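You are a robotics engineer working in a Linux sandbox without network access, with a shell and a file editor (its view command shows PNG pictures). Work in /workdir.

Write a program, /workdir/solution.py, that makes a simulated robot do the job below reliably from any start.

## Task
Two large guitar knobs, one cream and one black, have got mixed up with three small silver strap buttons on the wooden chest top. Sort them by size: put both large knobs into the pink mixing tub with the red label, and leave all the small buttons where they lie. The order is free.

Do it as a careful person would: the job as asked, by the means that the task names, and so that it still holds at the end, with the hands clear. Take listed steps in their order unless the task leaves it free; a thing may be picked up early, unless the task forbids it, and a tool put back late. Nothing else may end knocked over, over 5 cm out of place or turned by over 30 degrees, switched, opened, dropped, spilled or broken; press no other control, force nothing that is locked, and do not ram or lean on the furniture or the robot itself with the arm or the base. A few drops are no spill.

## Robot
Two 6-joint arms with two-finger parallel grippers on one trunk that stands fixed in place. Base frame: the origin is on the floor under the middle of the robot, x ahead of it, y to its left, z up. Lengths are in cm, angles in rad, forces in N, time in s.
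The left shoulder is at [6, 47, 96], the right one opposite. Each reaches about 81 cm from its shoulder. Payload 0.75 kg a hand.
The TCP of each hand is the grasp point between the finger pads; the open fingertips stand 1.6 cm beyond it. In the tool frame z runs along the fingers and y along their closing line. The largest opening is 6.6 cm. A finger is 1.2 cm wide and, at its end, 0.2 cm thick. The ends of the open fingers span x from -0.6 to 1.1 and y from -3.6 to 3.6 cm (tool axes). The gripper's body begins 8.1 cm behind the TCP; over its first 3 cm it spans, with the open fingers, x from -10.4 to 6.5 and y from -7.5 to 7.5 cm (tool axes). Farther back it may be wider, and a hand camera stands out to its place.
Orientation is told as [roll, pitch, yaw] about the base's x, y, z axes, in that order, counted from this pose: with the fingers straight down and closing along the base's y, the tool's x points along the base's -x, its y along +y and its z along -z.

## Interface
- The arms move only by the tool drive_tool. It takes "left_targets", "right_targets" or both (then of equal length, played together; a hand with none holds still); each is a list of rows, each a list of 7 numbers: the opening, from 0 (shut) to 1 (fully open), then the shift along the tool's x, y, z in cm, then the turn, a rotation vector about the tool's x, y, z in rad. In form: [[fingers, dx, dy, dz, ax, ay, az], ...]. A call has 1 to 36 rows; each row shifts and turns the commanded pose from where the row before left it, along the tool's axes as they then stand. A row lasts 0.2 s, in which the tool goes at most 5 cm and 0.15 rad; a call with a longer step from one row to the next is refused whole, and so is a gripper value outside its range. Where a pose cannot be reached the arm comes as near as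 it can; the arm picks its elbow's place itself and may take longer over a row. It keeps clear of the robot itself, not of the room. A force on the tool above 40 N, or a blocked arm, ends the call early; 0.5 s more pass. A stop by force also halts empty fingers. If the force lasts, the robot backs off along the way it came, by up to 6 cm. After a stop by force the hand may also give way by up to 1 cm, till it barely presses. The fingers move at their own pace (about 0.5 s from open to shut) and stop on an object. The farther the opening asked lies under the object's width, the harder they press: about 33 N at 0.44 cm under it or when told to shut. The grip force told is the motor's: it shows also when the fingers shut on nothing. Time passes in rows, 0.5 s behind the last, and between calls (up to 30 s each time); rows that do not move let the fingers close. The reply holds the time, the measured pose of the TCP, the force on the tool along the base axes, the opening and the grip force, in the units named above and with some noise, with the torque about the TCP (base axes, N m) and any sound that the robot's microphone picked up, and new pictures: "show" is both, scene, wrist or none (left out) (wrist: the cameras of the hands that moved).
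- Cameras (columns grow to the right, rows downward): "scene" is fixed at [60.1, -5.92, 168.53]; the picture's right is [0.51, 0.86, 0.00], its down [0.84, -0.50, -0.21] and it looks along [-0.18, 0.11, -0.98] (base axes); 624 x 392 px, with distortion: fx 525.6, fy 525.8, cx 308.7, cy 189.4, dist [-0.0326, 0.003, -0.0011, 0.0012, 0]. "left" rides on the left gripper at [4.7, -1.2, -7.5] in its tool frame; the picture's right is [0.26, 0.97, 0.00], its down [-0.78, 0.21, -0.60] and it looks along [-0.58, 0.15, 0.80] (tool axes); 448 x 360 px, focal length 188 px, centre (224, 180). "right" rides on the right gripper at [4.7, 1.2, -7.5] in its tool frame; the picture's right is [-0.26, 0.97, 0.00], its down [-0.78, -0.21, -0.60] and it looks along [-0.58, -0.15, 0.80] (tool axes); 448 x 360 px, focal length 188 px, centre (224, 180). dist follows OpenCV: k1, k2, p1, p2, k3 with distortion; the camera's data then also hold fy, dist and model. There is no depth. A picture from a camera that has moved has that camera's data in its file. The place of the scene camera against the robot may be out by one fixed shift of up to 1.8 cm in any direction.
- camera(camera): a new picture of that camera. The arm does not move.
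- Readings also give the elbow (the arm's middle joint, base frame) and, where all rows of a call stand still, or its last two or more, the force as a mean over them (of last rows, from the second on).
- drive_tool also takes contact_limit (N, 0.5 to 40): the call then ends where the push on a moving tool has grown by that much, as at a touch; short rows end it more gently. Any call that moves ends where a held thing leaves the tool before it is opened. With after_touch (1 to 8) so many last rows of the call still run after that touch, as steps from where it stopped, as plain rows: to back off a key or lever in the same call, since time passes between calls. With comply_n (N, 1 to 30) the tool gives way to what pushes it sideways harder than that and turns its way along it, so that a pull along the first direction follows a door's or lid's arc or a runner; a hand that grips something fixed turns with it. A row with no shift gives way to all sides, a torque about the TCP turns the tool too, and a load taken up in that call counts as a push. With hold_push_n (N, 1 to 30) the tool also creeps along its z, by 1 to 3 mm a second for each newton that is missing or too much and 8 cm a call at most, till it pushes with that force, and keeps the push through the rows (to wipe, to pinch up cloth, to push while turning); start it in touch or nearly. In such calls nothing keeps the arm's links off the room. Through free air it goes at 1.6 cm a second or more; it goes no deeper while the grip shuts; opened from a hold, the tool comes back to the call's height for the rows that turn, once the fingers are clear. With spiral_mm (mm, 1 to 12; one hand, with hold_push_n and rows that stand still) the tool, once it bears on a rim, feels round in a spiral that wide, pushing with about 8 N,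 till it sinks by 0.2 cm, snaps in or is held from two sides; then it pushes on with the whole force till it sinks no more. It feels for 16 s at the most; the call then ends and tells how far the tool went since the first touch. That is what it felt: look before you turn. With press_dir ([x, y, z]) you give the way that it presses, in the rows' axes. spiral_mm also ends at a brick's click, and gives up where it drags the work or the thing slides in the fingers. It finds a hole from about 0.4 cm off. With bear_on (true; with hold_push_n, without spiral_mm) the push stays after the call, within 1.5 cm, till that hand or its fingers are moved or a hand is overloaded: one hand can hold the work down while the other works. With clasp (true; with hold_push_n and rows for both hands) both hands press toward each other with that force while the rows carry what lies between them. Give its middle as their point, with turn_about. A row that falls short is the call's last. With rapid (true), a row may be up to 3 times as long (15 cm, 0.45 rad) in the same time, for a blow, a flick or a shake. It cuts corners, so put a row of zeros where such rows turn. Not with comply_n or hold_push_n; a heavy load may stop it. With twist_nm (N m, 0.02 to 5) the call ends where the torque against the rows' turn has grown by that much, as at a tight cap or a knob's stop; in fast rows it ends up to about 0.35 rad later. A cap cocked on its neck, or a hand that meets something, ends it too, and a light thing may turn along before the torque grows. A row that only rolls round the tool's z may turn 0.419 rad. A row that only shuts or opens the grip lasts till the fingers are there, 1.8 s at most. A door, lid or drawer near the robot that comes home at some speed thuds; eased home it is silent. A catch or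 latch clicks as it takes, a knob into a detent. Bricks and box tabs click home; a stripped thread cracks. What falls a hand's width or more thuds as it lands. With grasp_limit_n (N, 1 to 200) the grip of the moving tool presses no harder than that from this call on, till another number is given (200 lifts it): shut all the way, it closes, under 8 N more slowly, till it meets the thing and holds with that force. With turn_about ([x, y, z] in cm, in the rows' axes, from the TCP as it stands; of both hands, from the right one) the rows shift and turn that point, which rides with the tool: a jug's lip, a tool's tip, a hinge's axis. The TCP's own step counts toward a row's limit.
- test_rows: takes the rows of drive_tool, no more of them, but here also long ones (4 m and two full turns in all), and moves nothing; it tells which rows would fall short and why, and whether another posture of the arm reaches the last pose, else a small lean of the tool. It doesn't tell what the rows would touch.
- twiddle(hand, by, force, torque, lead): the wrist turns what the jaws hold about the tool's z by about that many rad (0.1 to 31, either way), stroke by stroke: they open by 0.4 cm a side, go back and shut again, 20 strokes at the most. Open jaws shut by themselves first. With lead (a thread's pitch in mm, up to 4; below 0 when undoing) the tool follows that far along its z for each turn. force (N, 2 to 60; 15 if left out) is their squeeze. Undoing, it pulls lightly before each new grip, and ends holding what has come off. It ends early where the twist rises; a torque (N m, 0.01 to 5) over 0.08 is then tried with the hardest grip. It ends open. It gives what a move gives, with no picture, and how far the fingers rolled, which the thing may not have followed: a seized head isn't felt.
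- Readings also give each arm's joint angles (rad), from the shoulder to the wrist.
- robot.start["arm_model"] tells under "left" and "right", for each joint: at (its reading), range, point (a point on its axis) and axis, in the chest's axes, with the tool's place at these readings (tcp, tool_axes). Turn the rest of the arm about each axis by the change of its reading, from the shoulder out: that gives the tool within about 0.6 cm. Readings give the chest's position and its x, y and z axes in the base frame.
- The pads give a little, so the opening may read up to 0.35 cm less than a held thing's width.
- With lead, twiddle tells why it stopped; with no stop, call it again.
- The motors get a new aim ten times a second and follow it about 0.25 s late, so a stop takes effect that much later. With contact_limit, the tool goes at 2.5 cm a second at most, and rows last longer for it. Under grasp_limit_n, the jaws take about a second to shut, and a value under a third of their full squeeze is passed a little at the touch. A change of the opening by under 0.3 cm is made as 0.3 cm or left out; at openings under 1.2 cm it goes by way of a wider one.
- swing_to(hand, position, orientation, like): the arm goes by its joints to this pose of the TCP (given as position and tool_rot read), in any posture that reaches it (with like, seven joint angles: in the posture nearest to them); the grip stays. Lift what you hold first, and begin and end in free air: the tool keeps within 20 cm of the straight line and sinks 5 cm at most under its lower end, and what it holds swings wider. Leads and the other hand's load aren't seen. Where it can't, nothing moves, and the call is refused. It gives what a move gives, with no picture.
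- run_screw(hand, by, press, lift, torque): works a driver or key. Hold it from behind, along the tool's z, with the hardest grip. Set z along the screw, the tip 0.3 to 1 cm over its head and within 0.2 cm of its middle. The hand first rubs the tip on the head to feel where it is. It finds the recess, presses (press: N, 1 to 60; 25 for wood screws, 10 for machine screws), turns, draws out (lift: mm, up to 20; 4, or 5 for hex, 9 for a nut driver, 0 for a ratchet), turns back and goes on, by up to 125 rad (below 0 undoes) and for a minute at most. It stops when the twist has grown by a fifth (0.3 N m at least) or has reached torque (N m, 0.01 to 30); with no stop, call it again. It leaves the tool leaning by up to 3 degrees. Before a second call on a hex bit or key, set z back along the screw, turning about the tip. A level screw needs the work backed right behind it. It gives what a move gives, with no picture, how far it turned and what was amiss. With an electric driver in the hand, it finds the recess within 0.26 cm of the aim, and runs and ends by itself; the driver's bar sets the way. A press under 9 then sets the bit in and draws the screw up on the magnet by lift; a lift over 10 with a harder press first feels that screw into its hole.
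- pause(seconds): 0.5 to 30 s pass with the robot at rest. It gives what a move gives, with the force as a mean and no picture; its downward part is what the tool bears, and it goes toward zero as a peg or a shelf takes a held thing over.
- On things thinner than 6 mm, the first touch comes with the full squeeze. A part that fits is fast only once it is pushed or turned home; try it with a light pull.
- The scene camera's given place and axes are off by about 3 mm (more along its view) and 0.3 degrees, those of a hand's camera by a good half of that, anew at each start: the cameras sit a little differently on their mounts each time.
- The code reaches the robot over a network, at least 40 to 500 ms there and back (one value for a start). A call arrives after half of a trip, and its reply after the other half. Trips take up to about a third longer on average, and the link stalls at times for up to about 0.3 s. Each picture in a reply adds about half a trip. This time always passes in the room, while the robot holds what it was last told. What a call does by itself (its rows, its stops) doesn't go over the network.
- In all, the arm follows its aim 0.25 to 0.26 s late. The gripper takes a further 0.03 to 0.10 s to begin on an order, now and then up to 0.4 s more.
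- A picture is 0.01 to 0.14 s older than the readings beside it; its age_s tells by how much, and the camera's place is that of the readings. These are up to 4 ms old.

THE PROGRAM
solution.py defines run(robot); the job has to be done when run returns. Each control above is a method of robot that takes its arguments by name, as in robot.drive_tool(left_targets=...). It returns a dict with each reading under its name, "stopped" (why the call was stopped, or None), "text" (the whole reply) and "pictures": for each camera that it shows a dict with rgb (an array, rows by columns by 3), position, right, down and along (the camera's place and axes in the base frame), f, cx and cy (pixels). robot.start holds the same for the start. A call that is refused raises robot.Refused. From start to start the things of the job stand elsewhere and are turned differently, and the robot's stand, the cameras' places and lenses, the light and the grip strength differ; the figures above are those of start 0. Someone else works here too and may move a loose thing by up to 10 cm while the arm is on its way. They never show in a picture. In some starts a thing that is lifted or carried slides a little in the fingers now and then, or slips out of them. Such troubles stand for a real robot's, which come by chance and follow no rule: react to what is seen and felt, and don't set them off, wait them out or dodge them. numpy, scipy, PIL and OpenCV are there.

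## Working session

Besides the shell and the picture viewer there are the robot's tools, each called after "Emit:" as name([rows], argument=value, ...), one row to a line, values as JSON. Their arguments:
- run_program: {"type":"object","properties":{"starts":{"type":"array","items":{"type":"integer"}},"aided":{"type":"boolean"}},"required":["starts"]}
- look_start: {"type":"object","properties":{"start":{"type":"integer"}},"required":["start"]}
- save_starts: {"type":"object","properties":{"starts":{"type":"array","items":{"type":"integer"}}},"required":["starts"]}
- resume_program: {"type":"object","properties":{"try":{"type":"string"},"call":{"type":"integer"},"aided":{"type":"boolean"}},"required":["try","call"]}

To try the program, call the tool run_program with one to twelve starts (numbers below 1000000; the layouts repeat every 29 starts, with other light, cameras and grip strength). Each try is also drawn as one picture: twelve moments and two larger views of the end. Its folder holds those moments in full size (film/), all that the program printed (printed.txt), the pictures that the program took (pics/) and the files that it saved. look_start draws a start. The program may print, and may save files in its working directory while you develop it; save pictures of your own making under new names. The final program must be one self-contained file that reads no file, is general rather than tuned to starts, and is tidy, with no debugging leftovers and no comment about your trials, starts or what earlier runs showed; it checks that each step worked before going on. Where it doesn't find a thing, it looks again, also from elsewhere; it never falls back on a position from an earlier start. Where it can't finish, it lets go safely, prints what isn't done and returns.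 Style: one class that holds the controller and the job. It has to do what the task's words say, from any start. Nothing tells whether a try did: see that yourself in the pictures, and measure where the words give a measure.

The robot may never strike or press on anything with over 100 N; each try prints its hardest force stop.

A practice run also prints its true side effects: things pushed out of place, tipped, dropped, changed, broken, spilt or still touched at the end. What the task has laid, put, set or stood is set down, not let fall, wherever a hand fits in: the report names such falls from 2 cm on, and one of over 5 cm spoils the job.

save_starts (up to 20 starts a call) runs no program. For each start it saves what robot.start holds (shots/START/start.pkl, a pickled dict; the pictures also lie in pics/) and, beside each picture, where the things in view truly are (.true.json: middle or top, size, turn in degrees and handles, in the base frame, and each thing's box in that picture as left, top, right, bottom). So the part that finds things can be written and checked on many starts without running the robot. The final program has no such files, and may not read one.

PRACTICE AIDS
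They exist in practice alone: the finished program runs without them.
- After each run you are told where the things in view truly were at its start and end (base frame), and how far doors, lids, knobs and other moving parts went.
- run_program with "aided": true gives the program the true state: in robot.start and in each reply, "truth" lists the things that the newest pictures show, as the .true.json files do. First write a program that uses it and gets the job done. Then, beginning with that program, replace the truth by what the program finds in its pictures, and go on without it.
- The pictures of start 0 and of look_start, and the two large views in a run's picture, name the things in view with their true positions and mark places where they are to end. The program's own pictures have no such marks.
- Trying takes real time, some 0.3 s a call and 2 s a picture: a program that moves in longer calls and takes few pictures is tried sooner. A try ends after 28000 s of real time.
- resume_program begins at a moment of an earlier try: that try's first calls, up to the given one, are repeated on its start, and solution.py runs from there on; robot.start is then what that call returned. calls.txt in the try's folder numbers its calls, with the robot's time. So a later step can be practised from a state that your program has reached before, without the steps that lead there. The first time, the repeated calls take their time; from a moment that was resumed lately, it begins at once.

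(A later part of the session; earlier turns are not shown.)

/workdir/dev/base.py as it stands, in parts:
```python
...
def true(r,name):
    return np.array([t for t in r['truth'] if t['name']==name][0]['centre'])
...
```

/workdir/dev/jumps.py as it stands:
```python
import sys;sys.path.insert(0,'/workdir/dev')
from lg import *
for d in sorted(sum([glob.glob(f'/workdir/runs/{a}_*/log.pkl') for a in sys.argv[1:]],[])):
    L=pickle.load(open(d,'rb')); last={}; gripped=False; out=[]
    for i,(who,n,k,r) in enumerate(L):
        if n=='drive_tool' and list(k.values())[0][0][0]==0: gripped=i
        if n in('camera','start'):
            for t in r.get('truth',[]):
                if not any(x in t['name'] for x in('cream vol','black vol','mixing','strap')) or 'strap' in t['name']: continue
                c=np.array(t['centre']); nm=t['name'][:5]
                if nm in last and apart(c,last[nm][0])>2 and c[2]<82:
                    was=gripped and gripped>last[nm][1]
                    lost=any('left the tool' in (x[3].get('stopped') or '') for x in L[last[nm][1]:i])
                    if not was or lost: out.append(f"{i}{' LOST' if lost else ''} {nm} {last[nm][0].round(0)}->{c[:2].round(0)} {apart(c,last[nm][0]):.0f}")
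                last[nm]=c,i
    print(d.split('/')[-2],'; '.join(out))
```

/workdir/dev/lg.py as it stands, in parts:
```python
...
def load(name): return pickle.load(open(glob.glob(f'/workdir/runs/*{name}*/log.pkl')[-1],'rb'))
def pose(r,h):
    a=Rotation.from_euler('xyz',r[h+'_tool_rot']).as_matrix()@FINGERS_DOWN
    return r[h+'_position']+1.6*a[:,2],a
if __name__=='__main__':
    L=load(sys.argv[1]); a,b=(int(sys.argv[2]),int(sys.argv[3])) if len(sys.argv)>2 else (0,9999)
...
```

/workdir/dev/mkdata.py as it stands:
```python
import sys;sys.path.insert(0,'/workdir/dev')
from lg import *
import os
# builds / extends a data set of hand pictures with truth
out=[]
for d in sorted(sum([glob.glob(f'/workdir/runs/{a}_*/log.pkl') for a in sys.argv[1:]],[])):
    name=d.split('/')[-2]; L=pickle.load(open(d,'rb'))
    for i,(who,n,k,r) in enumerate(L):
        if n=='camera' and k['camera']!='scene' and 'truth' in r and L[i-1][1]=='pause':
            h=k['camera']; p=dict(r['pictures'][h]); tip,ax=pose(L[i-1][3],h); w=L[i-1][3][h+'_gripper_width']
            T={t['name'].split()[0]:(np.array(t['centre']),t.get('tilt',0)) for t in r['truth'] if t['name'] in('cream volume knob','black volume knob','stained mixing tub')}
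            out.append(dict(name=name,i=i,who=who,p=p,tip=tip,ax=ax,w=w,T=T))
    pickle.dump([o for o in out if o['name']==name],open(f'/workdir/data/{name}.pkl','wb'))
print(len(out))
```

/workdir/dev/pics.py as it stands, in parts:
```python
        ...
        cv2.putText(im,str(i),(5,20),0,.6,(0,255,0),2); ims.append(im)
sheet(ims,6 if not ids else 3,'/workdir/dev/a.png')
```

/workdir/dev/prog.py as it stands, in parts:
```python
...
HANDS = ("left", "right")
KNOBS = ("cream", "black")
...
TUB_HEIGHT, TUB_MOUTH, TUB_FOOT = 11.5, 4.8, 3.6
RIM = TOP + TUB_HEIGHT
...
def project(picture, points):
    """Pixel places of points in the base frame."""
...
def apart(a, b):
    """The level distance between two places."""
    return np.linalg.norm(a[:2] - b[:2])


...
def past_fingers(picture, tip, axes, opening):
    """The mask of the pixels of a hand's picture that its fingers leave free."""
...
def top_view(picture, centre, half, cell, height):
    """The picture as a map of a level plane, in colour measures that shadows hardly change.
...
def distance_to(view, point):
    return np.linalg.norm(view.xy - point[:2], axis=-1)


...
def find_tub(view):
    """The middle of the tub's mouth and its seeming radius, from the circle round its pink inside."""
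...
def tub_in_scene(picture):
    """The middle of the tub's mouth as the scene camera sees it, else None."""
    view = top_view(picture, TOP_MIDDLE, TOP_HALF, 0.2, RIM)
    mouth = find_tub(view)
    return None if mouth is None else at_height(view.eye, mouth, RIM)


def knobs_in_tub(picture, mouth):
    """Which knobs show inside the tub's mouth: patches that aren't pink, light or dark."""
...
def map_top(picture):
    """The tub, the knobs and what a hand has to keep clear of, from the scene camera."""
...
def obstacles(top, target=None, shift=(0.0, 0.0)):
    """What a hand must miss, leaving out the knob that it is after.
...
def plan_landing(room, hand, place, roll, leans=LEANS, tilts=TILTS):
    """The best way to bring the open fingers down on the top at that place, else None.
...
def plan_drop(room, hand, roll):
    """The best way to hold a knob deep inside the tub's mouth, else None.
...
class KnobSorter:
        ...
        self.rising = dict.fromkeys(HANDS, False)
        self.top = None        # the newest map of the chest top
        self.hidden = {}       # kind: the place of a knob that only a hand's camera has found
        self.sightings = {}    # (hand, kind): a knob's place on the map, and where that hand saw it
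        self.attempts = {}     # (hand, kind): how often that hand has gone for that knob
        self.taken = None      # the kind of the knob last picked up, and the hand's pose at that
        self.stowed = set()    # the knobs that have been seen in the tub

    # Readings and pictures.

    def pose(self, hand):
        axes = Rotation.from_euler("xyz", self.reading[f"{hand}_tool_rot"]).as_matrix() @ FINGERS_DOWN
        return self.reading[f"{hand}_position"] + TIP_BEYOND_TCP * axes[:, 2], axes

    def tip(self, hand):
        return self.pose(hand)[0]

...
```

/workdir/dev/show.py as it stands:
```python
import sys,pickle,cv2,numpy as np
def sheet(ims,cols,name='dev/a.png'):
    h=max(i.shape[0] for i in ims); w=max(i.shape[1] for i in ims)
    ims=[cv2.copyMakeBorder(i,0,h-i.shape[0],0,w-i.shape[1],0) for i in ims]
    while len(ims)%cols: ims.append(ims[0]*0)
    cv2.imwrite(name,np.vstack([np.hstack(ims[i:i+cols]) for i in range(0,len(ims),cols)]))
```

Emit:
run_program(starts=[2,12,23,0,11], aided=true)

```text
start 2: the program ran to its end; ended at 622 s after 361 calls; force stops 0; side effects: none; picture: runs/011_start2/film.png
truly, at the start (base frame, cm): cream volume knob middle [49.2, -0.2, 75.7], turned 127.0 degrees; stained mixing tub middle [54.2, -10.7, 80.8], turned 128.0 degrees; black volume knob middle [55.2, 8.2, 75.7], turned -115.0 degrees; chrome strap button middle [45.2, 17.7, 75.6], turned -130.0 degrees; chrome strap button middle [61.9, 5.0, 75.6], turned -77.0 degrees; chrome strap button middle [34.3, -0.9, 75.6], turned 67.0 degrees; yellow sanding sponge middle [37.0, -20.0, 76.3]; tack cloth middle [42.0, 32.1, 75.2], its own corners [[29.5, 40.4, 75.1], [33.8, 19.2, 75.1], [54.7, 24.1, 75.3], [50.3, 44.6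, 75.1]], 95% lying open; red wiping rag middle [70.0, 23.5, 116.3], its own corners [[68.7, 33.5, 106.4], [69.0, 14.3, 106.6], [70.9, 14.4, 106.8], [70.5, 33.1, 107.1]], 8% lying open
truly, at the end (base frame, cm): cream volume knob middle [48.4, -0.6, 75.7], turned -114.0 degrees; stained mixing tub middle [54.0, -18.6, 80.8], turned 128.0 degrees; black volume knob middle [47.9, 12.1, 75.7], turned -154.0 degrees; chrome strap button middle [61.9, 5.0, 75.6], turned -77.0 degrees; chrome strap button middle [34.3, -0.9, 75.6], turned 67.0 degrees; shop radio volume knob middle [65.1, 4.8, 80.6], turned to 0.0 degrees (shut 0.0, open 270.0); shop radio tuning knob middle [65.1, 0.1, 80.6], turned to 0.0 degrees (shut 0.0, open 270.0); shop radio middle [70.2, 10.0, 84.6], turned -90.0 degrees; top template chest drawer middle [44.4, 7.0, 64.7], slid to 0.0 (shut 0.0, open 39.3); tack cloth middle [42.0, 32.1, 75.2], its own corners [[29.5, 40.4, 75.1], [33.8, 19.2, 75.1], [54.7, 24.1, 75.3], [50.3, 44.6, 75.1]], 95% lying open; second template chest drawer middle [44.4, 7.0, 51.9], slid to 0.0 (shut 0.0, open 39.3); yellow sanding sponge middle [37.0, -20.0, 76.3]; blue foam pad middle [68.0, -20.0, 76.5]
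truly, parts that move: shop radio tuning knob turns from 0 (shut) to 270 (open) degrees: 0 at the start, 0 to 0 on the way, 0 at the end; shop radio volume knob turns from 0 (shut) to 270 (open) degrees: 0 at the start, 0 to 0 on the way, 0 at the end; top template chest drawer slides from 0 (shut) to 393 (open) mm: 0 at the start, 0 to 0 on the way, 0 at the end; second template chest drawer slides from 0 (shut) to 393 (open) mm: 0 at the start, 0 to 0 on the way, 0 at the end; third template chest drawer slides from 0 (shut) to 393 (open) mm: 0 at the start, 0 to 0 on the way, 0 at the end
8 of 14

start 12: the program ran to its end; ended at 593 s after 393 calls; force stops 1, the hardest at 40 N; side effects: none; picture: runs/011_start12/film.png
truly, at the start (base frame, cm): cream volume knob middle [53.0, 0.0, 75.7], turned -142.0 degrees; stained mixing tub middle [57.3, -9.8, 80.8], turned 113.0 degrees; black volume knob middle [55.3, 16.6, 75.7], turned -174.0 degrees; chrome strap button middle [47.1, 9.9, 75.6], turned 45.0 degrees; chrome strap button middle [68.5, 1.2, 75.6], turned -133.0 degrees; chrome strap button middle [41.4, 2.2, 75.6], turned 161.0 degrees; yellow sanding sponge middle [42.0, -20.0, 76.3]; tack cloth middle [47.0, 32.1, 75.2], its own corners [[34.5, 40.4, 75.1], [38.8, 19.2, 75.1], [59.7, 24.1, 75.3], [55.3, 44.6, 75.1]], 95% lying open
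truly, at the end (base frame, cm): cream volume knob middle [53.3, -0.5, 75.7], turned -135.0 degrees; stained mixing tub middle [57.3, -9.8, 80.8], turned 113.0 degrees; black volume knob middle [55.2, 16.8, 75.7], turned 66.0 degrees; chrome strap button middle [46.4, 9.2, 75.6], turned 42.0 degrees; chrome strap button middle [68.5, 1.2, 75.6], turned -133.0 degrees; chrome strap button middle [41.4, 2.2, 75.6], turned 161.0 degrees; top template chest drawer middle [49.4, 7.0, 64.7], slid to 0.0 (shut 0.0, open 39.3); tack cloth middle [47.0, 32.1, 75.2], its own corners [[34.5, 40.4, 75.1], [38.8, 19.2, 75.1], [59.7, 24.1, 75.3], [55.3, 44.6, 75.1]], 95% lying open; shop radio volume knob middle [70.1, 4.8, 80.6], turned to 0.0 degrees (shut 0.0, open 270.0); shop radio middle [75.2, 10.0, 84.6], turned -90.0 degrees; shop radio tuning knob middle [70.1, 0.1, 80.6], turned to 0.0 degrees (shut 0.0, open 270.0); second template chest drawer middle [49.4, 7.0, 51.9], slid to 0.0 (shut 0.0, open 39.3); yellow sanding sponge middle [42.0, -20.0, 76.3]; third template chest drawer middle [49.4, 7.0, 39.2], slid to 0.0 (shut 0.0, open 39.3); blue foam pad middle [73.0, -20.0, 76.5]; red wiping rag middle [75.0, 23.5, 116.3], its own corners [[73.7, 33.5, 106.4], [74.0, 14.3, 106.6], [75.9, 14.4, 106.8], [75.5, 33.1, 107.1]], 8% lying open
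truly, parts that move: shop radio tuning knob turns from 0 (shut) to 270 (open) degrees: 0 at the start, 0 to 0 on the way, 0 at the end; top template chest drawer slides from 0 (shut) to 393 (open) mm: 0 at the start, 0 to 0 on the way, 0 at the end; shop radio volume knob turns from 0 (shut) to 270 (open) degrees: 0 at the start, 0 to 0 on the way, 0 at the end; second template chest drawer slides from 0 (shut) to 393 (open) mm: 0 at the start, 0 to 0 on the way, 0 at the end; third template chest drawer slides from 0 (shut) to 393 (open) mm: 0 at the start, 0 to 0 on the way, 0 at the end
11 of 14

start 23: the program ran to its end; ended at 672 s after 364 calls; force stops 2, the hardest at 40 N; side effects: none; picture: runs/011_start23/film.png
truly, at the start (base frame, cm): cream volume knob middle [49.3, 0.0, 75.7], turned 143.0 degrees; stained mixing tub middle [51.6, -14.2, 80.8], turned 142.0 degrees; black volume knob middle [50.0, 10.6, 75.7], turned -87.0 degrees; chrome strap button middle [45.8, 12.3, 75.6], turned -128.0 degrees; chrome strap button middle [58.5, 0.9, 75.6], turned -64.0 degrees; chrome strap button middle [31.9, 2.7, 75.6], turned -33.0 degrees; yellow sanding sponge middle [37.0, -20.0, 76.3]; tack cloth middle [42.0, 32.1, 75.2], its own corners [[29.5, 40.4, 75.1], [33.8, 19.2, 75.1], [54.7, 24.1, 75.3], [50.3, 44.6, 75.1]], 95% lying open; red wiping rag middle [70.0, 23.5, 116.3], its own corners [[68.7, 33.5, 106.4], [69.0, 14.3, 106.6], [70.9, 14.4, 106.8], [70.5, 33.1, 107.1]], 8% lying open; shop radio volume knob middle [65.1, 4.8, 80.6], turned to 0.0 degrees (shut 0.0, open 270.0); shop radio tuning knob middle [65.1, 0.1, 80.6], turned to 0.0 degrees (shut 0.0, open 270.0); top template chest drawer middle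 [44.4, 7.0, 64.7], slid to 0.0 (shut 0.0, open 39.3); shop radio middle [70.2, 10.0, 84.6], turned -90.0 degrees
truly, at the end (base frame, cm): cream volume knob middle [49.9, 2.0, 75.7], turned 132.0 degrees; stained mixing tub middle [51.6, -14.2, 80.8], turned 142.0 degrees; black volume knob middle [51.0, 11.4, 75.7], turned -97.0 degrees; chrome strap button middle [45.8, 12.3, 75.6], turned -128.0 degrees; chrome strap button middle [58.5, 0.9, 75.6], turned -64.0 degrees; chrome strap button middle [31.9, 2.7, 75.6], turned -33.0 degrees; top template chest drawer middle [44.4, 7.0, 64.7], slid to 0.0 (shut 0.0, open 39.3); shop radio volume knob middle [65.1, 4.8, 80.6], turned to 0.0 degrees (shut 0.0, open 270.0); shop radio tuning knob middle [65.1, 0.1, 80.6], turned to 0.0 degrees (shut 0.0, open 270.0); shop radio middle [70.2, 10.0, 84.6], turned -90.0 degrees; tack cloth middle [42.0, 32.1, 75.2], its own corners [[29.5, 40.4, 75.1], [33.8, 19.2, 75.1], [54.7, 24.1, 75.3], [50.3, 44.6, 75.1]], 95% lying open; second template chest drawer middle [44.4, 7.0, 51.9], slid to 0.0 (shut 0.0, open 39.3); yellow sanding sponge middle [37.0, -20.0, 76.3]; blue foam pad middle [68.0, -20.0, 76.5]; red wiping rag middle [70.0, 23.5, 116.3], its own corners [[68.7, 33.5, 106.4], [69.0, 14.3, 106.6], [70.9, 14.4, 106.8], [70.5, 33.1, 107.1]], 8% lying open
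truly, parts that move: shop radio volume knob turns from 0 (shut) to 270 (open) degrees: 0 at the start, 0 to 0 on the way, 0 at the end; shop radio tuning knob turns from 0 (shut) to 270 (open) degrees: 0 at the start, 0 to 0 on the way, 0 at the end; top template chest drawer slides from 0 (shut) to 393 (open) mm: 0 at the start, 0 to 0 on the way, 0 at the end; second template chest drawer slides from 0 (shut) to 393 (open) mm: 0 at the start, 0 to 0 on the way, 0 at the end; third template chest drawer slides from 0 (shut) to 393 (open) mm: 0 at the start, 0 to 0 on the way, 0 at the end
9 of 14

start 0: the program ran to its end; ended at 649 s after 375 calls; force stops 0; side effects: none; picture: runs/011_start0/film.png
truly, at the start (base frame, cm): cream volume knob middle [46.2, -0.1, 75.7], turned 93.0 degrees; stained mixing tub middle [57.0, -5.0, 80.8], turned -10.0 degrees; black volume knob middle [56.6, 16.5, 75.7], turned -70.0 degrees; chrome strap button middle [40.7, 17.7, 75.6], turned -30.0 degrees; chrome strap button middle [64.0, 5.9, 75.6], turned 164.0 degrees; chrome strap button middle [41.8, -0.3, 75.6], turned 158.0 degrees; tack cloth middle [47.0, 37.1, 75.2], its own corners [[34.5, 45.4, 75.1], [38.8, 24.2, 75.1], [59.7, 29.1, 75.3], [55.3, 49.6, 75.1]], 95% lying open; yellow sanding sponge middle [42.0, -15.0, 76.3]; red wiping rag middle [75.0, 28.5, 116.3], its own corners [[73.6, 38.5, 106.4], [74.0, 19.3, 106.6], [75.9, 19.4, 106.8], [75.5, 38.2, 107.1]], 8% lying open; shop radio volume knob middle [70.1, 9.8, 80.6], turned to 0.0 degrees (shut 0.0, open 270.0); top template chest drawer middle [49.4, 12.0, 64.7], slid to 0.0 (shut 0.0, open 39.3); shop radio tuning knob middle [70.1, 5.1, 80.6], turned to 0.0 degrees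 (shut 0.0, open 270.0)
truly, at the end (base frame, cm): cream volume knob middle [46.0, 0.8, 75.7], turned 96.0 degrees; stained mixing tub middle [57.0, -5.0, 80.8], turned -10.0 degrees; black volume knob middle [53.8, 18.4, 75.7], turned -12.0 degrees; chrome strap button middle [64.0, 5.9, 75.6], turned 164.0 degrees; chrome strap button middle [41.8, -0.3, 75.6], turned 158.0 degrees; top template chest drawer middle [49.4, 12.0, 64.7], slid to 0.0 (shut 0.0, open 39.3); shop radio volume knob middle [70.1, 9.8, 80.6], turned to 0.0 degrees (shut 0.0, open 270.0); shop radio tuning knob middle [70.1, 5.1, 80.6], turned to 0.0 degrees (shut 0.0, open 270.0); tack cloth middle [47.0, 37.1, 75.2], its own corners [[34.5, 45.4, 75.1], [38.8, 24.2, 75.1], [59.7, 29.1, 75.3], [55.3, 49.6, 75.1]], 95% lying open; shop radio middle [75.2, 15.0, 84.6], turned -90.0 degrees; second template chest drawer middle [49.4, 12.0, 51.9], slid to 0.0 (shut 0.0, open 39.3); yellow sanding sponge middle [42.0, -15.0, 76.3]; blue foam pad middle [73.0, -15.0, 76.5]; third template chest drawer middle [49.4, 12.0, 39.2], slid to 0.0 (shut 0.0, open 39.3); red wiping rag middle [75.0, 28.5, 116.3], its own corners [[73.6, 38.5, 106.4], [74.0, 19.3, 106.6], [75.9, 19.4, 106.8], [75.5, 38.2, 107.1]], 8% lying open
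truly, parts that move: shop radio volume knob turns from 0 (shut) to 270 (open) degrees: 0 at the start, 0 to 0 on the way, 0 at the end; top template chest drawer slides from 0 (shut) to 393 (open) mm: 0 at the start, 0 to 0 on the way, 0 at the end; shop radio tuning knob turns from 0 (shut) to 270 (open) degrees: 0 at the start, 0 to 0 on the way, 0 at the end; second template chest drawer slides from 0 (shut) to 393 (open) mm: 0 at the start, 0 to 0 on the way, 0 at the end; third template chest drawer slides from 0 (shut) to 393 (open) mm: 0 at the start, 0 to 0 on the way, 0 at the end
10 of 14

start 11: the program ran to its end; ended at 646 s after 375 calls; force stops 0; side effects: floor tub was pushed out of place; hat knob cream is still touched; picture: runs/011_start11/film.png
truly, at the start (base frame, cm): cream volume knob middle [52.3, -1.1, 75.7], turned -162.0 degrees; stained mixing tub middle [54.1, -14.6, 80.8], turned 25.0 degrees; black volume knob middle [55.8, 10.9, 75.7], turned -71.0 degrees; chrome strap button middle [44.7, 10.9, 75.6], turned -12.0 degrees; chrome strap button middle [60.0, 5.4, 75.6], turned -113.0 degrees; chrome strap button middle [34.5, 1.2, 75.6], turned -118.0 degrees; yellow sanding sponge middle [37.0, -20.0, 76.3]; tack cloth middle [42.0, 32.1, 75.2], its own corners [[29.5, 40.4, 75.1], [33.8, 19.2, 75.1], [54.7, 24.1, 75.3], [50.3, 44.6, 75.1]], 95% lying open; red wiping rag middle [70.0, 23.5, 116.3], its own corners [[68.6, 33.5, 106.4], [69.0, 14.3, 106.6], [70.9, 14.4, 106.8], [70.5, 33.2, 107.1]], 8% lying open; shop radio volume knob middle [65.1, 4.8, 80.6], turned to 0.0 degrees (shut 0.0, open 270.0); top template chest drawer middle [44.4, 7.0, 64.7], slid to 0.0 (shut 0.0, open 39.3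); shop radio tuning knob middle [65.1, 0.1, 80.6], turned to 0.0 degrees (shut 0.0, open 270.0); shop radio middle [70.2, 10.0, 84.6], turned -90.0 degrees
truly, at the end (base frame, cm): cream volume knob middle [35.9, -42.8, 104.5], turned 60.0 degrees; stained mixing tub middle [59.9, -12.3, 80.8], turned 18.0 degrees; black volume knob middle [54.7, 12.0, 75.7], turned -64.0 degrees; chrome strap button middle [44.7, 10.9, 75.6], turned -12.0 degrees; chrome strap button middle [60.0, 5.4, 75.6], turned -113.0 degrees; chrome strap button middle [34.5, 1.2, 75.6], turned -118.0 degrees; shop radio volume knob middle [65.1, 4.8, 80.6], turned to 0.0 degrees (shut 0.0, open 270.0); shop radio tuning knob middle [65.1, 0.1, 80.6], turned to 0.0 degrees (shut 0.0, open 270.0); shop radio middle [70.2, 10.0, 84.6], turned -90.0 degrees; top template chest drawer middle [44.4, 7.0, 64.7], slid to 0.0 (shut 0.0, open 39.3); tack cloth middle [42.0, 32.1, 75.2], its own corners [[29.5, 40.4, 75.1], [33.8, 19.2, 75.1], [54.7, 24.1, 75.3], [50.3, 44.6, 75.1]], 95% lying open; second template chest drawer middle [44.4, 7.0, 51.9], slid to 0.0 (shut 0.0, open 39.3); blue foam pad middle [68.0, -20.0, 76.5]; yellow sanding sponge middle [37.0, -20.0, 76.3]; red wiping rag middle [70.0, 23.5, 116.3], its own corners [[68.6, 33.5, 106.4], [69.0, 14.3, 106.6], [70.9, 14.4, 106.8], [70.5, 33.2, 107.1]], 8% lying open
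truly, parts that move: shop radio volume knob turns from 0 (shut) to 270 (open) degrees: 0 at the start, 0 to 0 on the way, 0 at the end; top template chest drawer slides from 0 (shut) to 393 (open) mm: 0 at the start, 0 to 0 on the way, 0 at the end; shop radio tuning knob turns from 0 (shut) to 270 (open) degrees: 0 at the start, 0 to 0 on the way, 0 at the end; second template chest drawer slides from 0 (shut) to 393 (open) mm: 0 at the start, 0 to 0 on the way, 0 at the end; third template chest drawer slides from 0 (shut) to 393 (open) mm: 0 at the start, 0 to 0 on the way, 0 at the end
9 of 14
```

```bash
cd /workdir; cat > dev/ex.py <<'EOF'
import json,glob,sys,numpy as np
for f in sorted(sum([glob.glob(f'/workdir/runs/{a}_*/recs.json') for a in sys.argv[1:]],[])):
    print(f.split('/')[-2])
    for r in json.load(open(f)):
        g=lambda k,p=2: f"{r[k]:.{p}f}" if k in r else '-'
        t=lambda k: (f"{r[k][3]:.0f}" if r.get(k) else '-')
        e=r.get('err','').replace('stopped in ','').replace('hand','').replace('the held thing left the tool','LOST').replace("the knob isn't in",'EMPTY').replace('the force on the tool','F')[:34]
        if 'w0' not in r: print(r.get('hand','-')[0],r['kind'][0],'L'+g('lean_',0),e); continue
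        print(r['hand'][0],r['kind'][0],'L'+g('lean_',0),'F'+g('force',0),g('carry',0),'p'+g('push',0),f"z{r['tip'][2]-75:.1f} Fz{r['F'][2]:.0f}",'b',g('bias',1),'a',g('along',1),g('across',1),'w',g('w0'),g('w2'),*(['t',t('t0'),t('t2'),t('t3')] if max(r[k][3] for k in('t0','t2','t3') if r.get(k))>9 else []),'OK' if r.get('ok') else e[:20])
EOF
python3 dev/ex.py 011; python3 dev/jumps.py 011; python3 dev/mkdata.py 011; python3 dev/t_near.py 011 | cut -c1-700
```

```text
011_start0
r c L-27 F12 2 p5 z0.6 Fz11 b 0.1 a 0.4 -0.2 w 2.19 2.20 OK
l b L20 F12 10 p5 z-0.2 Fz10 b 0.1 a -0.1 0.5 w 2.34 2.30 OK
r c L-22 F8 10 p3 z0.5 Fz9 b 0.0 a 0.4 -0.1 w 2.34 2.34 OK
l b L23 F12 5 p5 z0.2 Fz10 b 0.1 a -0.4 0.2 w 2.30 2.30 OK
l c L36 F12 2 p3 z0.7 Fz9 b -0.0 a -0.3 0.1 w 2.41 2.39 OK
l b L25 F12 10 p3 z0.4 Fz10 b -0.0 a -0.2 0.1 w 2.41 - 'row 11 (left ): LOS
r c L31 F8 10 p5 z0.3 Fz10 b -0.1 a -0.2 0.3 w 2.38 2.34 OK
l b L23 F12 10 p5 z0.3 Fz10 b 0.1 a -0.3 -0.2 w 2.45 - 'row 5 (left ): LOST
r c L29 F12 2 p3 z0.3 Fz8 b -0.1 a -0.2 0.1 w 2.39 2.39 OK
l b L24 F12 5 p5 z0.3 Fz11 b -0.0 a -0.2 -0.2 w 2.39 - 'row 5 (left ): LOST
l c L22 F8 10 p5 z0.4 Fz10 b 0.1 a -0.3 -0.1 w 2.41 2.39 OK
l b L17 F12 10 p3 z0.2 Fz10 b 0.1 a 0.0 -0.3 w 2.39 2.39 OK
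r c L24 F8 10 p5 z0.3 Fz10 b 0.1 a -0.3 0.1 w 2.43 2.43 OK
l b L33 F8 10 p3 z0.7 Fz10 b 0.0 a -0.3 -0.1 w 2.45 - 'row 5 (left ): LOST
011_start11
r c L32 F8 2 p3 z0.5 Fz9 b 0.1 a -0.3 0.0 w 2.31 2.31 OK
l b L33 F8 10 p3 z0.4 Fz10 b 0.0 a -0.2 0.1 w 2.42 2.31 OK
r c L-34 F12 5 p3 z0.8 Fz10 b 0.1 a 0.8 0.0 w 2.13 - 'row 5 (right ): LOS
l b L30 F8 5 p3 z0.4 Fz10 b 0.1 a -0.3 0.1 w 2.24 2.24 OK
l c L23 F12 10 p3 z0.3 Fz9 b -0.0 a -0.0 0.1 w 2.38 2.31 t 110 110 106 OK
l b L29 F12 10 p3 z0.5 Fz9 b -0.0 a -0.3 0.0 w 2.34 2.31 OK
r c L21 "the right  doesn't come to rest o
l b L31 F12 10 p5 z0.5 Fz13 b -0.1 a -0.4 0.0 w 2.20 - 'row 5 (left ): LOST
r c L30 F12 5 p3 z0.4 Fz9 b -0.0 a -0.1 -0.1 w 1.47 1.47 t 110 87 84 OK
l b L-25 F8 5 p5 z0.4 Fz12 b -0.0 a 0.5 -0.3 w 2.06 - 'row 7 (left ): LOST
l c L30 F8 10 p5 z0.4 Fz12 b 0.0 a -0.3 -0.0 w 2.13 - t 110 107 - 'row 5 (left ): LOST
l b L20 F12 2 p3 z0.4 Fz8 b 0.1 a -0.3 -0.2 w 2.38 2.34 OK
r c L31 F12 5 p5 z0.3 Fz11 b -0.0 a -0.2 -0.2 w 2.24 2.20 t 110 112 111 OK
l b L22 F12 5 p3 z0.4 Fz8 b 0.0 a -0.2 -0.1 w 2.38 2.38 OK
011_start12
r c L37 F12 2 p5 z0.2 Fz11 b 0.1 a -0.4 0.1 w 2.35 2.32 OK
l b L30 F8 10 p5 z0.5 Fz11 b -0.0 a -0.1 -0.4 w 2.41 2.35 OK
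r c L-34 F8 2 p5 z0.6 Fz12 b 0.1 a 0.6 0.2 w 2.09 - 'row 4 (right ): LOS
l b L20 F8 10 p3 z0.4 Fz8 b 0.1 a -0.2 -0.3 w 2.32 - 'row 3 (left ): LOST
l c L35 F12 2 p5 z0.7 Fz10 b -0.0 a -0.4 -0.1 w 2.44 2.44 OK
l b L18 F8 2 p3 z0.3 Fz10 b -0.1 a -0.3 -0.0 w 2.26 2.23 t 180 177 176 OK
r c L31 F8 2 p3 z0.2 Fz9 b -0.0 a -0.0 0.2 w 2.52 - 'row 1 (right ): LOS
l b L19 F8 2 p5 z0.4 Fz10 b -0.0 a -0.2 -0.3 w 2.26 2.26 t 180 177 179 OK
011_start0 168 LOST black [55. 19. 80.]->[50. 25.] 8
011_start11 7 stain [ 54. -15.  81.]->[53. -8.] 6; 145 LOST cream [49. -0. 83.]->[51.  0.] 2; 263 LOST black [52. 15. 80.]->[49. 17.] 3; 286 LOST cream [49.  1. 79.]->[46.  6.] 7
011_start12 107 LOST black [54. 16. 79.]->[47. 12.] 8
011_start2 7 stain [ 54. -11.  81.]->[ 54. -19.] 8; 48 LOST black [52. 10. 79.]->[47. 10.] 5; 71 LOST cream [46. -2. 80.]->[42. -5.] 6; 178 LOST cream [49. -0. 76.]->[47. -1.] 2; 227 LOST cream [48. -1. 76.]->[45. -0.] 3
011_start23 
256
cream 98 of 98 area [3.  3.8 4.7 5.9 6.9] score [0.045 0.047 0.059]
  miss []
  off [('011_start0', 129, 0.7, [-0.4, -1.1]), ('011_start11', 15, 0.5, [-0.2, 1.1]), ('011_start11', 123, 0.3, [-0.6, -0.9]), ('011_start11', 224, 0.4, [-0.2, 0.9]), ('011_start11', 269, 3.0, [-0.3, -1.1]), ('011_start11', 274, 0.4, [-0.5, -1.2]), ('011_start11', 326, 0.3, [-0.7, 1.0]), ('011_start23', 15, -0.1, [0.1, -1.0])]
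black 99 of 99 area [3.7 3.8 4.9 5.4 6.8] score [1.365 1.442 1.593]
  miss []
  off [('011_start0', 369, 0.7, [0.1, -1.0]), ('011_start11', 39, 3.2, [-0.3, -1.1]), ('011_start11', 44, 0.4, [-0.5, -1.3]), ('011_start11', 89, 3.3, [-0.2, -1.1]), ('011_start11', 94, 0.4, [-0.3, -1.2]), ('011_start11', 157, 0.5, [-0.3, -1.1]), ('011_start11', 196, 3.2, [-0.1, -1.2]), ('011_start11', 201, 0.5, [-0.3, -1.3]), ('011_start11', 252, 0.4, [-0.9, -0.7])]Traceback (most recent call last):
  File "/workdir/dev/ex.py", line 9, in <module>
    print(r['hand'][0],r['kind'][0],'L'+g('lean_',0),'F'+g('force',0),g('carry',0),'p'+g('push',0),f"z{r['tip'][2]-75:.1f} Fz{r['F'][2]:.0f}",'b',g('bias',1),'a',g('along',1),g('across',1),'w',g('w0'),g('w2'),*(['t',t('t0'),t('t2'),t('t3')] if max(r[k][3] for k in('t0','t2','t3') if r.get(k))>9 else []),'OK' if r.get('ok') else e[:20])
                                                                                                                                                                                                                                                    ~~~^^^^^^^^^^^^^^^^^^^^^^^^^^^^^^^^^^^^^^^^^^^^^^
ValueError: max() iterable argument is empty
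```

```bash
cd /workdir; sed -i "s/max(r\[k\]\[3\] for k in('t0','t2','t3') if r.get(k))/max([0]+[r[k][3] for k in('t0','t2','t3') if r.get(k)])/" dev/ex.py; python3 dev/ex.py 011 | tail -36; for s in 12 23; do python3 dev/lg.py 011_start$s | grep "passed its" | cut -c1-200; done;  python3 dev/lg.py 011_start11 | awk '/picture|truth/{k=$0; sub(/.*stain/,"",k); sub(/black.*/,"",k); if(k!=p){print $1,$2,k}; p=k}' | head -20
```

```text
r c L28 F12 5 p5 z0.2 Fz11 b 0.1 a -0.3 0.1 w 2.23 2.23 OK
l b L22 F12 5 p3 z0.4 Fz9 b 0.0 a -0.2 0.0 w 2.29 2.29 t - 178 179 OK
l c L-39 F12 5 p3 z1.1 Fz9 b 0.0 a 1.8 -0.1 w 2.38 2.38 OK
l b L-27 F8 5 p3 z0.8 Fz9 b -0.0 a 0.7 -0.1 w 2.29 2.32 t 180 177 178 OK
r c L33 F12 10 p3 z0.2 Fz8 b 0.1 a -0.1 0.1 w 2.38 2.35 OK
l b L27 F8 2 p3 z0.5 Fz11 b 0.1 a -0.3 0.2 w 2.29 2.29 t - 178 179 OK
011_start2
r c L25 F12 2 p3 z0.1 Fz10 b -0.0 a -0.1 0.2 w 2.48 - 'row 5 (right ): LOS
l b L36 F8 2 p3 z0.4 Fz11 b -0.1 a -0.2 -0.1 w 2.44 - 'row 4 (left ): LOST
r c L21 F12 10 p5 z0.1 Fz10 b -0.0 a -0.1 0.1 w 2.41 - 'row 4 (right ): LOS
l b L18 F8 5 p3 z0.2 Fz8 b 0.0 a -0.2 -0.1 w 2.41 2.41 OK
l c L21 F12 5 p3 z0.1 Fz9 b -0.1 a -0.2 -0.1 w 2.41 2.41 OK
l b L34 F8 5 p3 z0.3 Fz10 b -0.1 a -0.2 -0.1 w 2.44 2.37 OK
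r c L20 F12 10 p3 z0.0 Fz10 b -0.1 a 0.0 0.1 w 2.44 - 'row 5 (right ): LOS
l b L27 F8 10 p3 z0.3 Fz10 b 0.1 a -0.3 -0.1 w 2.37 2.37 OK
r c L29 F12 2 p5 z0.1 Fz11 b -0.1 a -0.1 -0.1 w 2.44 - 'row 5 (right ): LOS
l b L19 F12 2 p5 z0.2 Fz11 b 0.1 a -0.4 -0.2 w 2.37 2.29 OK
l c L36 F8 5 p3 z0.3 Fz10 b 0.0 a -0.3 -0.0 w 2.26 2.26 t 180 178 179 OK
l b L20 F12 5 p5 z0.2 Fz10 b -0.1 a -0.2 -0.1 w 2.48 2.48 OK
r c L35 F12 10 p5 z0.1 Fz11 b 0.1 a -0.4 -0.1 w 2.26 2.26 t 180 179 178 OK
l b L34 F12 2 p5 z0.3 Fz13 b -0.1 a -0.3 -0.3 w 2.44 - 'row 7 (left ): LOST
011_start23
r c L35 F12 5 p5 z-0.1 Fz10 b 0.1 a -0.1 0.3 w 2.25 - 'row 5 (right ): LOS
l b L27 F8 10 p3 z0.3 Fz9 b -0.1 a -0.2 -0.3 w 2.23 2.23 OK
r c L21 F12 2 p5 z0.1 Fz12 b -0.1 a 0.1 0.5 w 2.38 2.38 OK
l b L-33 F12 5 p3 z0.6 Fz8 b 0.1 a 0.7 0.1 w 1.90 - 'row 4 (left ): LOST
l c L-28 F8 10 p5 z0.6 Fz11 b 0.1 a 0.7 0.2 w 2.05 - 'row 5 (left ): LOST
l b L-35 F12 2 p3 z0.6 Fz9 b 0.1 a 0.8 0.0 w 0.00 - "EMPTY the left ")
r c L27 F12 2 p3 z0.1 Fz9 b 0.0 a -0.2 0.3 w 2.42 2.42 OK
l b L19 F8 5 p5 z0.2 Fz9 b 0.1 a -0.3 0.1 w 2.25 2.25 OK
r c L30 F8 10 p3 z0.1 Fz9 b 0.1 a -0.2 0.1 w 2.35 2.35 OK
l b L35 F8 5 p3 z0.2 Fz9 b 0.0 a -0.1 -0.2 w 2.40 2.40 OK
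l c L21 F8 5 p5 z0.2 Fz10 b 0.0 a -0.4 -0.3 w 2.33 2.30 OK
l b L-34 F8 5 p3 z0.6 Fz9 b -0.1 a 0.9 0.1 w 1.93 - 'row 4 (left ): LOST
r c L32 F12 5 p5 z0.0 Fz10 b 0.1 a -0.2 0.2 w 2.38 2.38 OK
l b L19 F8 5 p5 z0.2 Fz11 b -0.0 a -0.1 -0.2 w 2.45 2.45 OK
392 591.7 put/set_fingers l 2 cmd [0. 0. 0.] tip [55.44 16.55 75.49] D50.6 [0.6  0.69 1.86] F [ 0 -1 -1] w 4.32 1.8 stopped in row 1 (left hand): the force on the tool passed its limit at 40 N (the re
142 260.5 set_fingers l 2 cmd [0. 0. 0.] tip [50.41 11.87 75.71] D46.2 [ 0.95  0.46 -1.44] F [0 0 1] w 3.7 0.0 stopped in row 1 (left hand): the force on the tool passed its limit at 40 N (the reading
255 468.6 put/set_fingers l 2 cmd [0. 0. 0.] tip [51.13 11.41 75.25] D48.9 [0.89 0.65 1.53] F [ 2 -3  0] w 4.1 0.1 stopped in row 1 (left hand): the force on the tool passed its limit at 40 N (the rea
3 survey/picture [ 54.1 -14.6  80.8] 
7 trial/sight_knob/look/picture [53.4 -8.3 80.8] 
10 trial/sight_knob/look/picture [55.3 -8.7 80.8] 
15 trial/sight_knob/look/picture [55.7 -9.2 80.8] 
190 survey/picture [55.8 -9.3 80.8] 
350 survey/picture [ 59.9 -12.3  80.8] 
```

```bash
cd /workdir; python3 - <<'EOF'
import sys;sys.path.insert(0,'/workdir/dev')
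from lg import *
for d in sorted(glob.glob('/workdir/runs/011_*/log.pkl')):
    L=pickle.load(open(d,'rb')); print(d.split('/')[-2])
    for i,(who,n,k,r) in enumerate(L):
        if n=='drive_tool' and 'left the tool' in (r['stopped'] or ''):
            h='left' if 'left_targets' in k else 'right'
            j=i-1
            while L[j][1]=='camera': j-=1
            b=L[j][3]
            print(' ',i,who[:18],r['stopped'][11:17],'of',len(k[h+'_targets']),'from z',round(pose(b,h)[0][2]-75,1),'to',round(pose(r,h)[0][2]-75,1),'w',b[h+'_gripper_width'],b[h+'_gripper_force'],'->',r[h+'_gripper_width'],[l for l in r['text'].split('\n') if 'sound' in l.lower() or 'thud' in l])
EOF
```

```text
011_start0
  164 sort/trial/follow/ row 11 of 12 from z 4.4 to 10.0 w 2.38 9.0 -> 0.0 []
  212 sort/trial/lift/mo row 5  of 5 from z 0.3 to 4.3 w 2.45 9.3 -> 0.0 []
  262 sort/trial/lift/mo row 5  of 5 from z 0.3 to 4.2 w 2.39 6.4 -> 0.82 []
  374 sort/trial/lift/mo row 5  of 5 from z 0.7 to 4.4 w 2.45 8.3 -> 0.53 []
011_start11
  78 sort/trial/lift/mo row 5  of 5 from z 0.8 to 3.8 w 2.13 6.5 -> 0.0 []
  134 sort/put/touch_dow row 11 of 12 from z 2.4 to 0.2 w 2.31 8.0 -> 1.47 []
  208 sort/trial/follow/ row 5  of 12 from z 4.2 to 10.4 w 2.2 10.0 -> 0.0 ['heard: thud']
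  259 sort/trial/follow/ row 7  of 12 from z 4.1 to 7.4 w 2.06 6.3 -> 0.0 []
  281 sort/trial/follow/ row 5  of 12 from z 3.4 to 10.8 w 2.1 7.9 -> 0.0 []
011_start12
  79 sort/trial/lift/mo row 4  of 5 from z 0.6 to 2.0 w 2.09 2.9 -> 0.0 []
  102 sort/trial/follow/ row 3  of 12 from z 4.1 to 10.8 w 2.15 9.2 -> 0.0 []
  184 sort/trial/follow/ row 1  of 12 from z 3.4 to 4.2 w 2.38 0.2 -> 0.0 []
011_start2
  20 sort/trial/lift/mo row 5  of 5 from z 0.1 to 3.5 w 2.48 4.8 -> 0.0 []
  44 sort/trial/follow/ row 4  of 12 from z 4.0 to 11.8 w 2.44 4.0 -> 0.0 []
  66 sort/trial/follow/ row 4  of 12 from z 3.8 to 11.3 w 2.41 9.4 -> 0.0 []
  173 sort/trial/lift/mo row 5  of 5 from z 0.0 to 3.8 w 2.44 9.5 -> 0.0 []
  223 sort/trial/lift/mo row 5  of 5 from z 0.1 to 3.7 w 2.44 4.1 -> 0.0 []
  360 sort/trial/follow/ row 7  of 12 from z 3.8 to 7.7 w 2.44 4.3 -> 0.55 ['heard: thud']
011_start23
  20 sort/trial/lift/mo row 5  of 6 from z -0.1 to 1.8 w 2.25 6.8 -> 0.0 []
  100 sort/trial/lift/mo row 4  of 5 from z 0.6 to 2.5 w 1.9 7.1 -> 0.0 []
  121 sort/trial/lift/mo row 5  of 5 from z 0.5 to 3.8 w 2.05 9.5 -> 0.0 []
  306 sort/trial/lift/mo row 4  of 5 from z 0.6 to 2.7 w 1.93 6.6 -> 0.0 []
```

```bash
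cd /workdir; cat > dev/t_cover.py <<'EOF'
import sys;sys.path.insert(0,'/workdir/dev')
from lg import *
import json,time
from multiprocessing import Pool
def one(s):
    top=map_top(pickle.load(open(f'/workdir/shots/{s}/start.pkl','rb'))['pictures']['scene'])
    T=json.load(open(f'/workdir/shots/{s}/pics/000_scene.true.json'))['things']
    rng=np.random.default_rng(s); out=[]
    from scipy.ndimage import distance_transform_edt as edt
    for kind in KNOBS:
        room=obstacles(top,kind)
        free=top.bare|(distance_to(top.view,top.knobs[kind])<2.5); sp=edt(free)*0.2
        n=0
        while n<12:
            a=rng.uniform(0,6.283); p=top.knobs[kind]+rng.uniform(5,10)*np.array([np.cos(a),np.sin(a),0])
            c=((p[:2]-top.view.xy[0,0])/0.2).astype(int)
            if apart(p,top.tub)<6.5 or (sp[c[0],c[1]]<1.8 and apart(p,top.tub)>9): continue
            n+=1
            pl=[plan_landing(room,h,p,-2.) for h in HANDS]; pl=[q for q in pl if q]
            b=min(pl,key=lambda q:q.cost) if pl else None
            out.append((s,kind,*p[:2],*(p-top.tub)[:2],b.cost if b else 99,np.degrees(b.lean) if b else 0))
    for n in range(8):
        a=rng.uniform(0,6.283); room=obstacles(top); room.tub=room.tub+rng.uniform(5,10)*np.array([np.cos(a),np.sin(a)])
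        pl=[plan_drop(room,h,-2.) for h in HANDS]; pl=[q for q in pl if q]
        out.append((s,'tub',*room.tub,0,0,min(q.cost for q in pl) if pl else 99,0))
    return out
if __name__=='__main__':
    t=time.time(); R=sum(Pool(2).map(one,range(29)),[]); print(time.time()-t)
    pickle.dump(R,open('/workdir/dev/cover.pkl','wb'))
    im=np.full((700,1000,3),255,np.uint8)
    for k in ('cream','black','tub'):
        r=[x for x in R if x[1]==k]; print(k,len(r),'none',sum(x[6]==99 for x in r),'cost>8',sum(8<x[6]<99 for x in r),'unflipped',sum(x[7]<-10 for x in r))
    for x in R:
        col=(0,0,255) if x[6]==99 else (0,160,255) if x[7]<-10 else (255,0,0) if x[6]>8 else (0,180,0)
        pt=(int(500-x[3]*14),int(700-(x[2]-30)*14))
        cv2.rectangle(im,(pt[0]-3,pt[1]-3),(pt[0]+3,pt[1]+3),col,1) if x[1]=='tub' else cv2.circle(im,pt,3,col,-1)
    for X in range(35,80,5): cv2.putText(im,str(X),(5,700-(X-30)*14),0,.5,(0,0,0))
    for Y in range(-30,35,5): cv2.putText(im,str(Y),(500-Y*14,690),0,.5,(0,0,0))
    cv2.imwrite('/workdir/dev/a.png',im)
EOF
python3 dev/t_cover.py
```

```text
212.76103568077087
cream 348 none 5 cost>8 14 unflipped 13
black 348 none 1 cost>8 2 unflipped 2
tub 232 none 0 cost>8 1 unflipped 0
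```

View /workdir/dev/a.png

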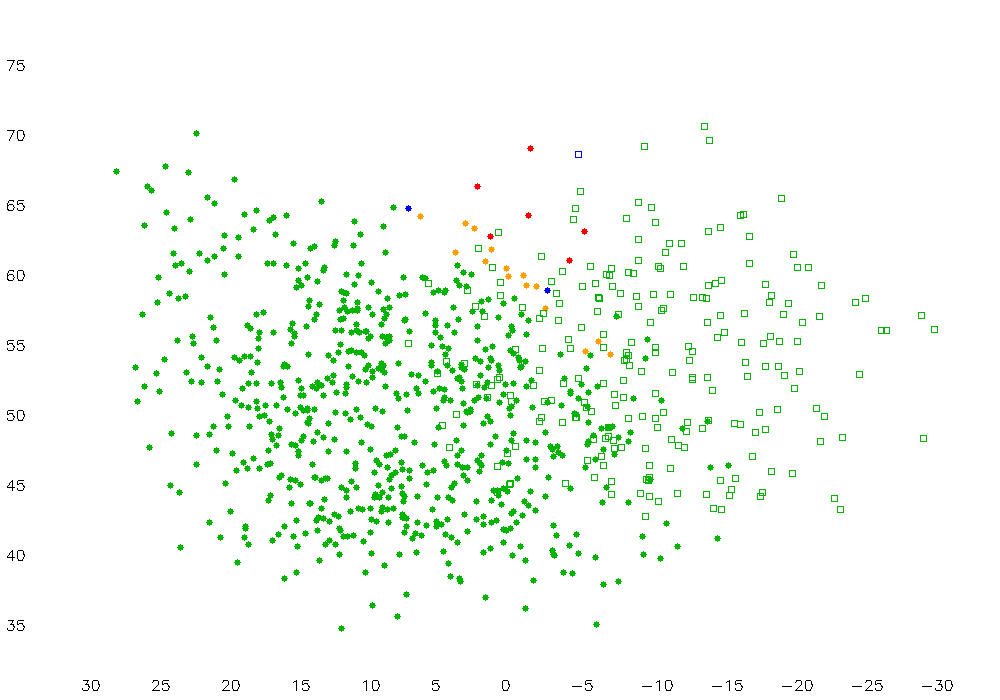

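```bash
cd /workdir; python3 - <<'EOF'
import sys;sys.path.insert(0,'/workdir/dev')
from lg import *
from show import sheet
L=load('008_start0'); ims=[]
for i in (194,197,202,205):
    ims.append(L[i][3]['pictures']['right']['rgb'][...,::-1][0:300,70:400].copy())
sc=[i for i,x in enumerate(L) if x[1]=='camera' and x[2]['camera']=='scene']
for i in (sc[0],sc[-1]):
    p=L[i][3]['pictures']['scene']; c=project(p,np.array([57,-5,80.])).astype(int)
    ims.append(cv2.resize(p['rgb'][c[1]-50:c[1]+50,c[0]-55:c[0]+55,::-1],None,fx=3,fy=3,interpolation=cv2.INTER_CUBIC))
sheet(ims,3,'dev/a.png')
print([np.round(pickle.load(open(f'shots/{s}/start.pkl','rb'))['pictures']['scene']['position']).tolist() for s in range(0,40,2)])
EOF
```

```text
[[60.0, -6.0, 169.0], [33.0, -14.0, 168.0], [60.0, 6.0, 169.0], [60.0, -10.0, 167.0], [46.0, 17.0, 166.0], [48.0, 23.0, 164.0], [60.0, 4.0, 170.0], [53.0, 24.0, 166.0], [49.0, -20.0, 166.0], [67.0, 6.0, 169.0], [58.0, 1.0, 168.0], [50.0, 2.0, 170.0], [59.0, -2.0, 166.0], [52.0, -21.0, 164.0], [56.0, -20.0, 166.0], [48.0, -26.0, 167.0], [46.0, -21.0, 168.0], [27.0, -6.0, 168.0], [45.0, -12.0, 169.0], [45.0, 2.0, 169.0]]
```

View /workdir/dev/a.png

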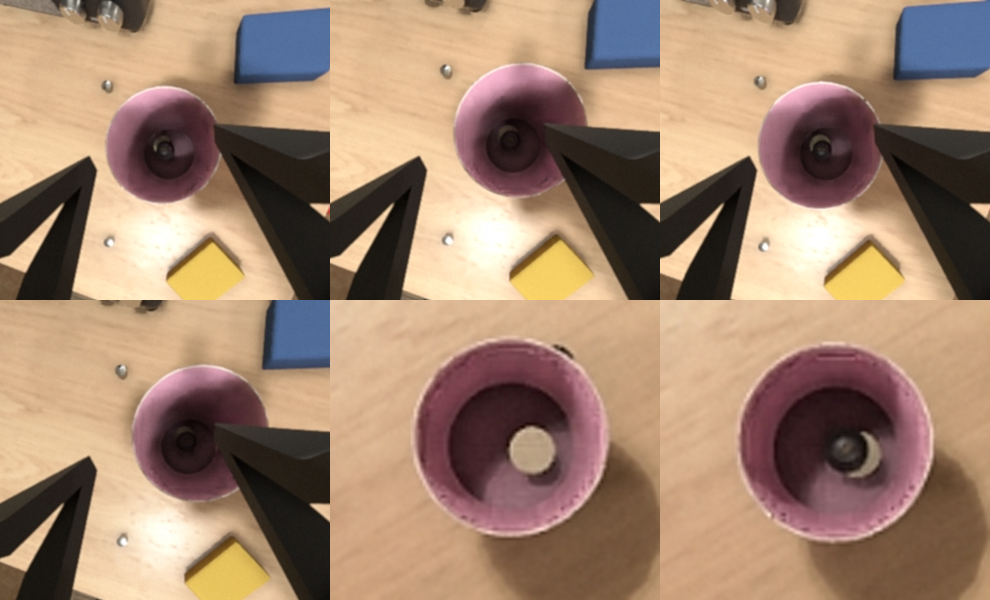

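```bash
cd /workdir; cat > dev/t_tub.py <<'EOF'
import sys;sys.path.insert(0,'/workdir/dev')
from lg import *
from show import sheet
def tubpics(name):
    L=load(name); out=[]
    for i,(who,n,k,r) in enumerate(L):
        if n=='camera' and ('inspect' in who or 'survey' in who):
            h=k['camera']; p=dict(r['pictures'][h])
            T={t['name'].split()[0]:np.array(t['centre']) for t in r.get('truth',[]) if t['name'] in('cream volume knob','black volume knob','stained mixing tub')}
            if h=='scene': m=tub_in_scene(p)
            else:
                tip,ax=pose(L[i-1][3],h); p['free']=past_fingers(p,tip,ax,L[i-1][3][h+'_gripper_width'])
                m=find_tub(top_view(p,np.append(tip[:2],RIM),18.,.15,RIM))
            inside={k for k in KNOBS if k in T and 'stained' in T and apart(T[k],T['stained'])<3.5}
            if m is not None: out.append((i,h,p,m,inside))
    return out
def pan(p,m):
    v=top_view(p,m,6,.1,m[2]-TUB_HEIGHT+1)
    px=project(p,np.dstack([v.xy,np.full(v.xy.shape[:2],v.height)])).astype('f')
    rgb=cv2.remap(p['rgb'][...,::-1].copy(),px,None,1); rgb=(255*(rgb/255.)**.6).astype('uint8')
    J=lambda a:cv2.applyColorMap(np.clip(a,0,255).astype('uint8'),cv2.COLORMAP_JET)*v.seen[...,None].astype('uint8')
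    return np.vstack([cv2.resize(o,(160,160),interpolation=0) for o in (rgb,J(200+v.green*500),J((v.light-2.5)*85))])
if __name__=='__main__':
    ims=[]
    for a in sys.argv[1:]:
        name,*ids=a.split(':')
        for i,h,p,m,ins in tubpics(name):
            if ids and str(i) not in ids: continue
            im=pan(p,m); cv2.putText(im,f'{i}',(2,14),0,.5,(0,255,0),1); ims.append(im); print(name,i,h,ins,knobs_in_tub(p,m))
    sheet(ims,8,'/workdir/dev/a.png')
EOF
python3 dev/t_tub.py 008_start0 | tr '\n' ';' | sed 's/008_start0//g'
```

```text
 1 scene {'cream'} {'cream'}; 4 right {'cream'} {'cream'}; 7 right {'cream'} {'cream'}; 13 scene {'cream'} {'cream'}; 33 scene {'cream'} {'cream'}; 36 right {'cream'} {'cream'}; 39 right {'cream'} {'cream'}; 45 scene {'cream'} {'cream'}; 64 scene {'cream'} {'cream'}; 85 scene {'cream'} {'cream'}; 105 scene {'cream'} {'cream'}; 108 right {'cream'} {'cream'}; 111 right {'cream'} {'cream'}; 117 scene {'cream'} {'cream'}; 137 scene {'cream'} {'cream'}; 163 scene {'cream'} {'cream'}; 194 right {'cream', 'black'} {'cream'}; 197 right {'cream', 'black'} set(); 199 scene {'cream', 'black'} {'cream'}; 202 right {'cream', 'black'} {'cream'}; 205 right {'cream', 'black'} set(); 211 scene {'cream', 'black'} {'cream'};
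```

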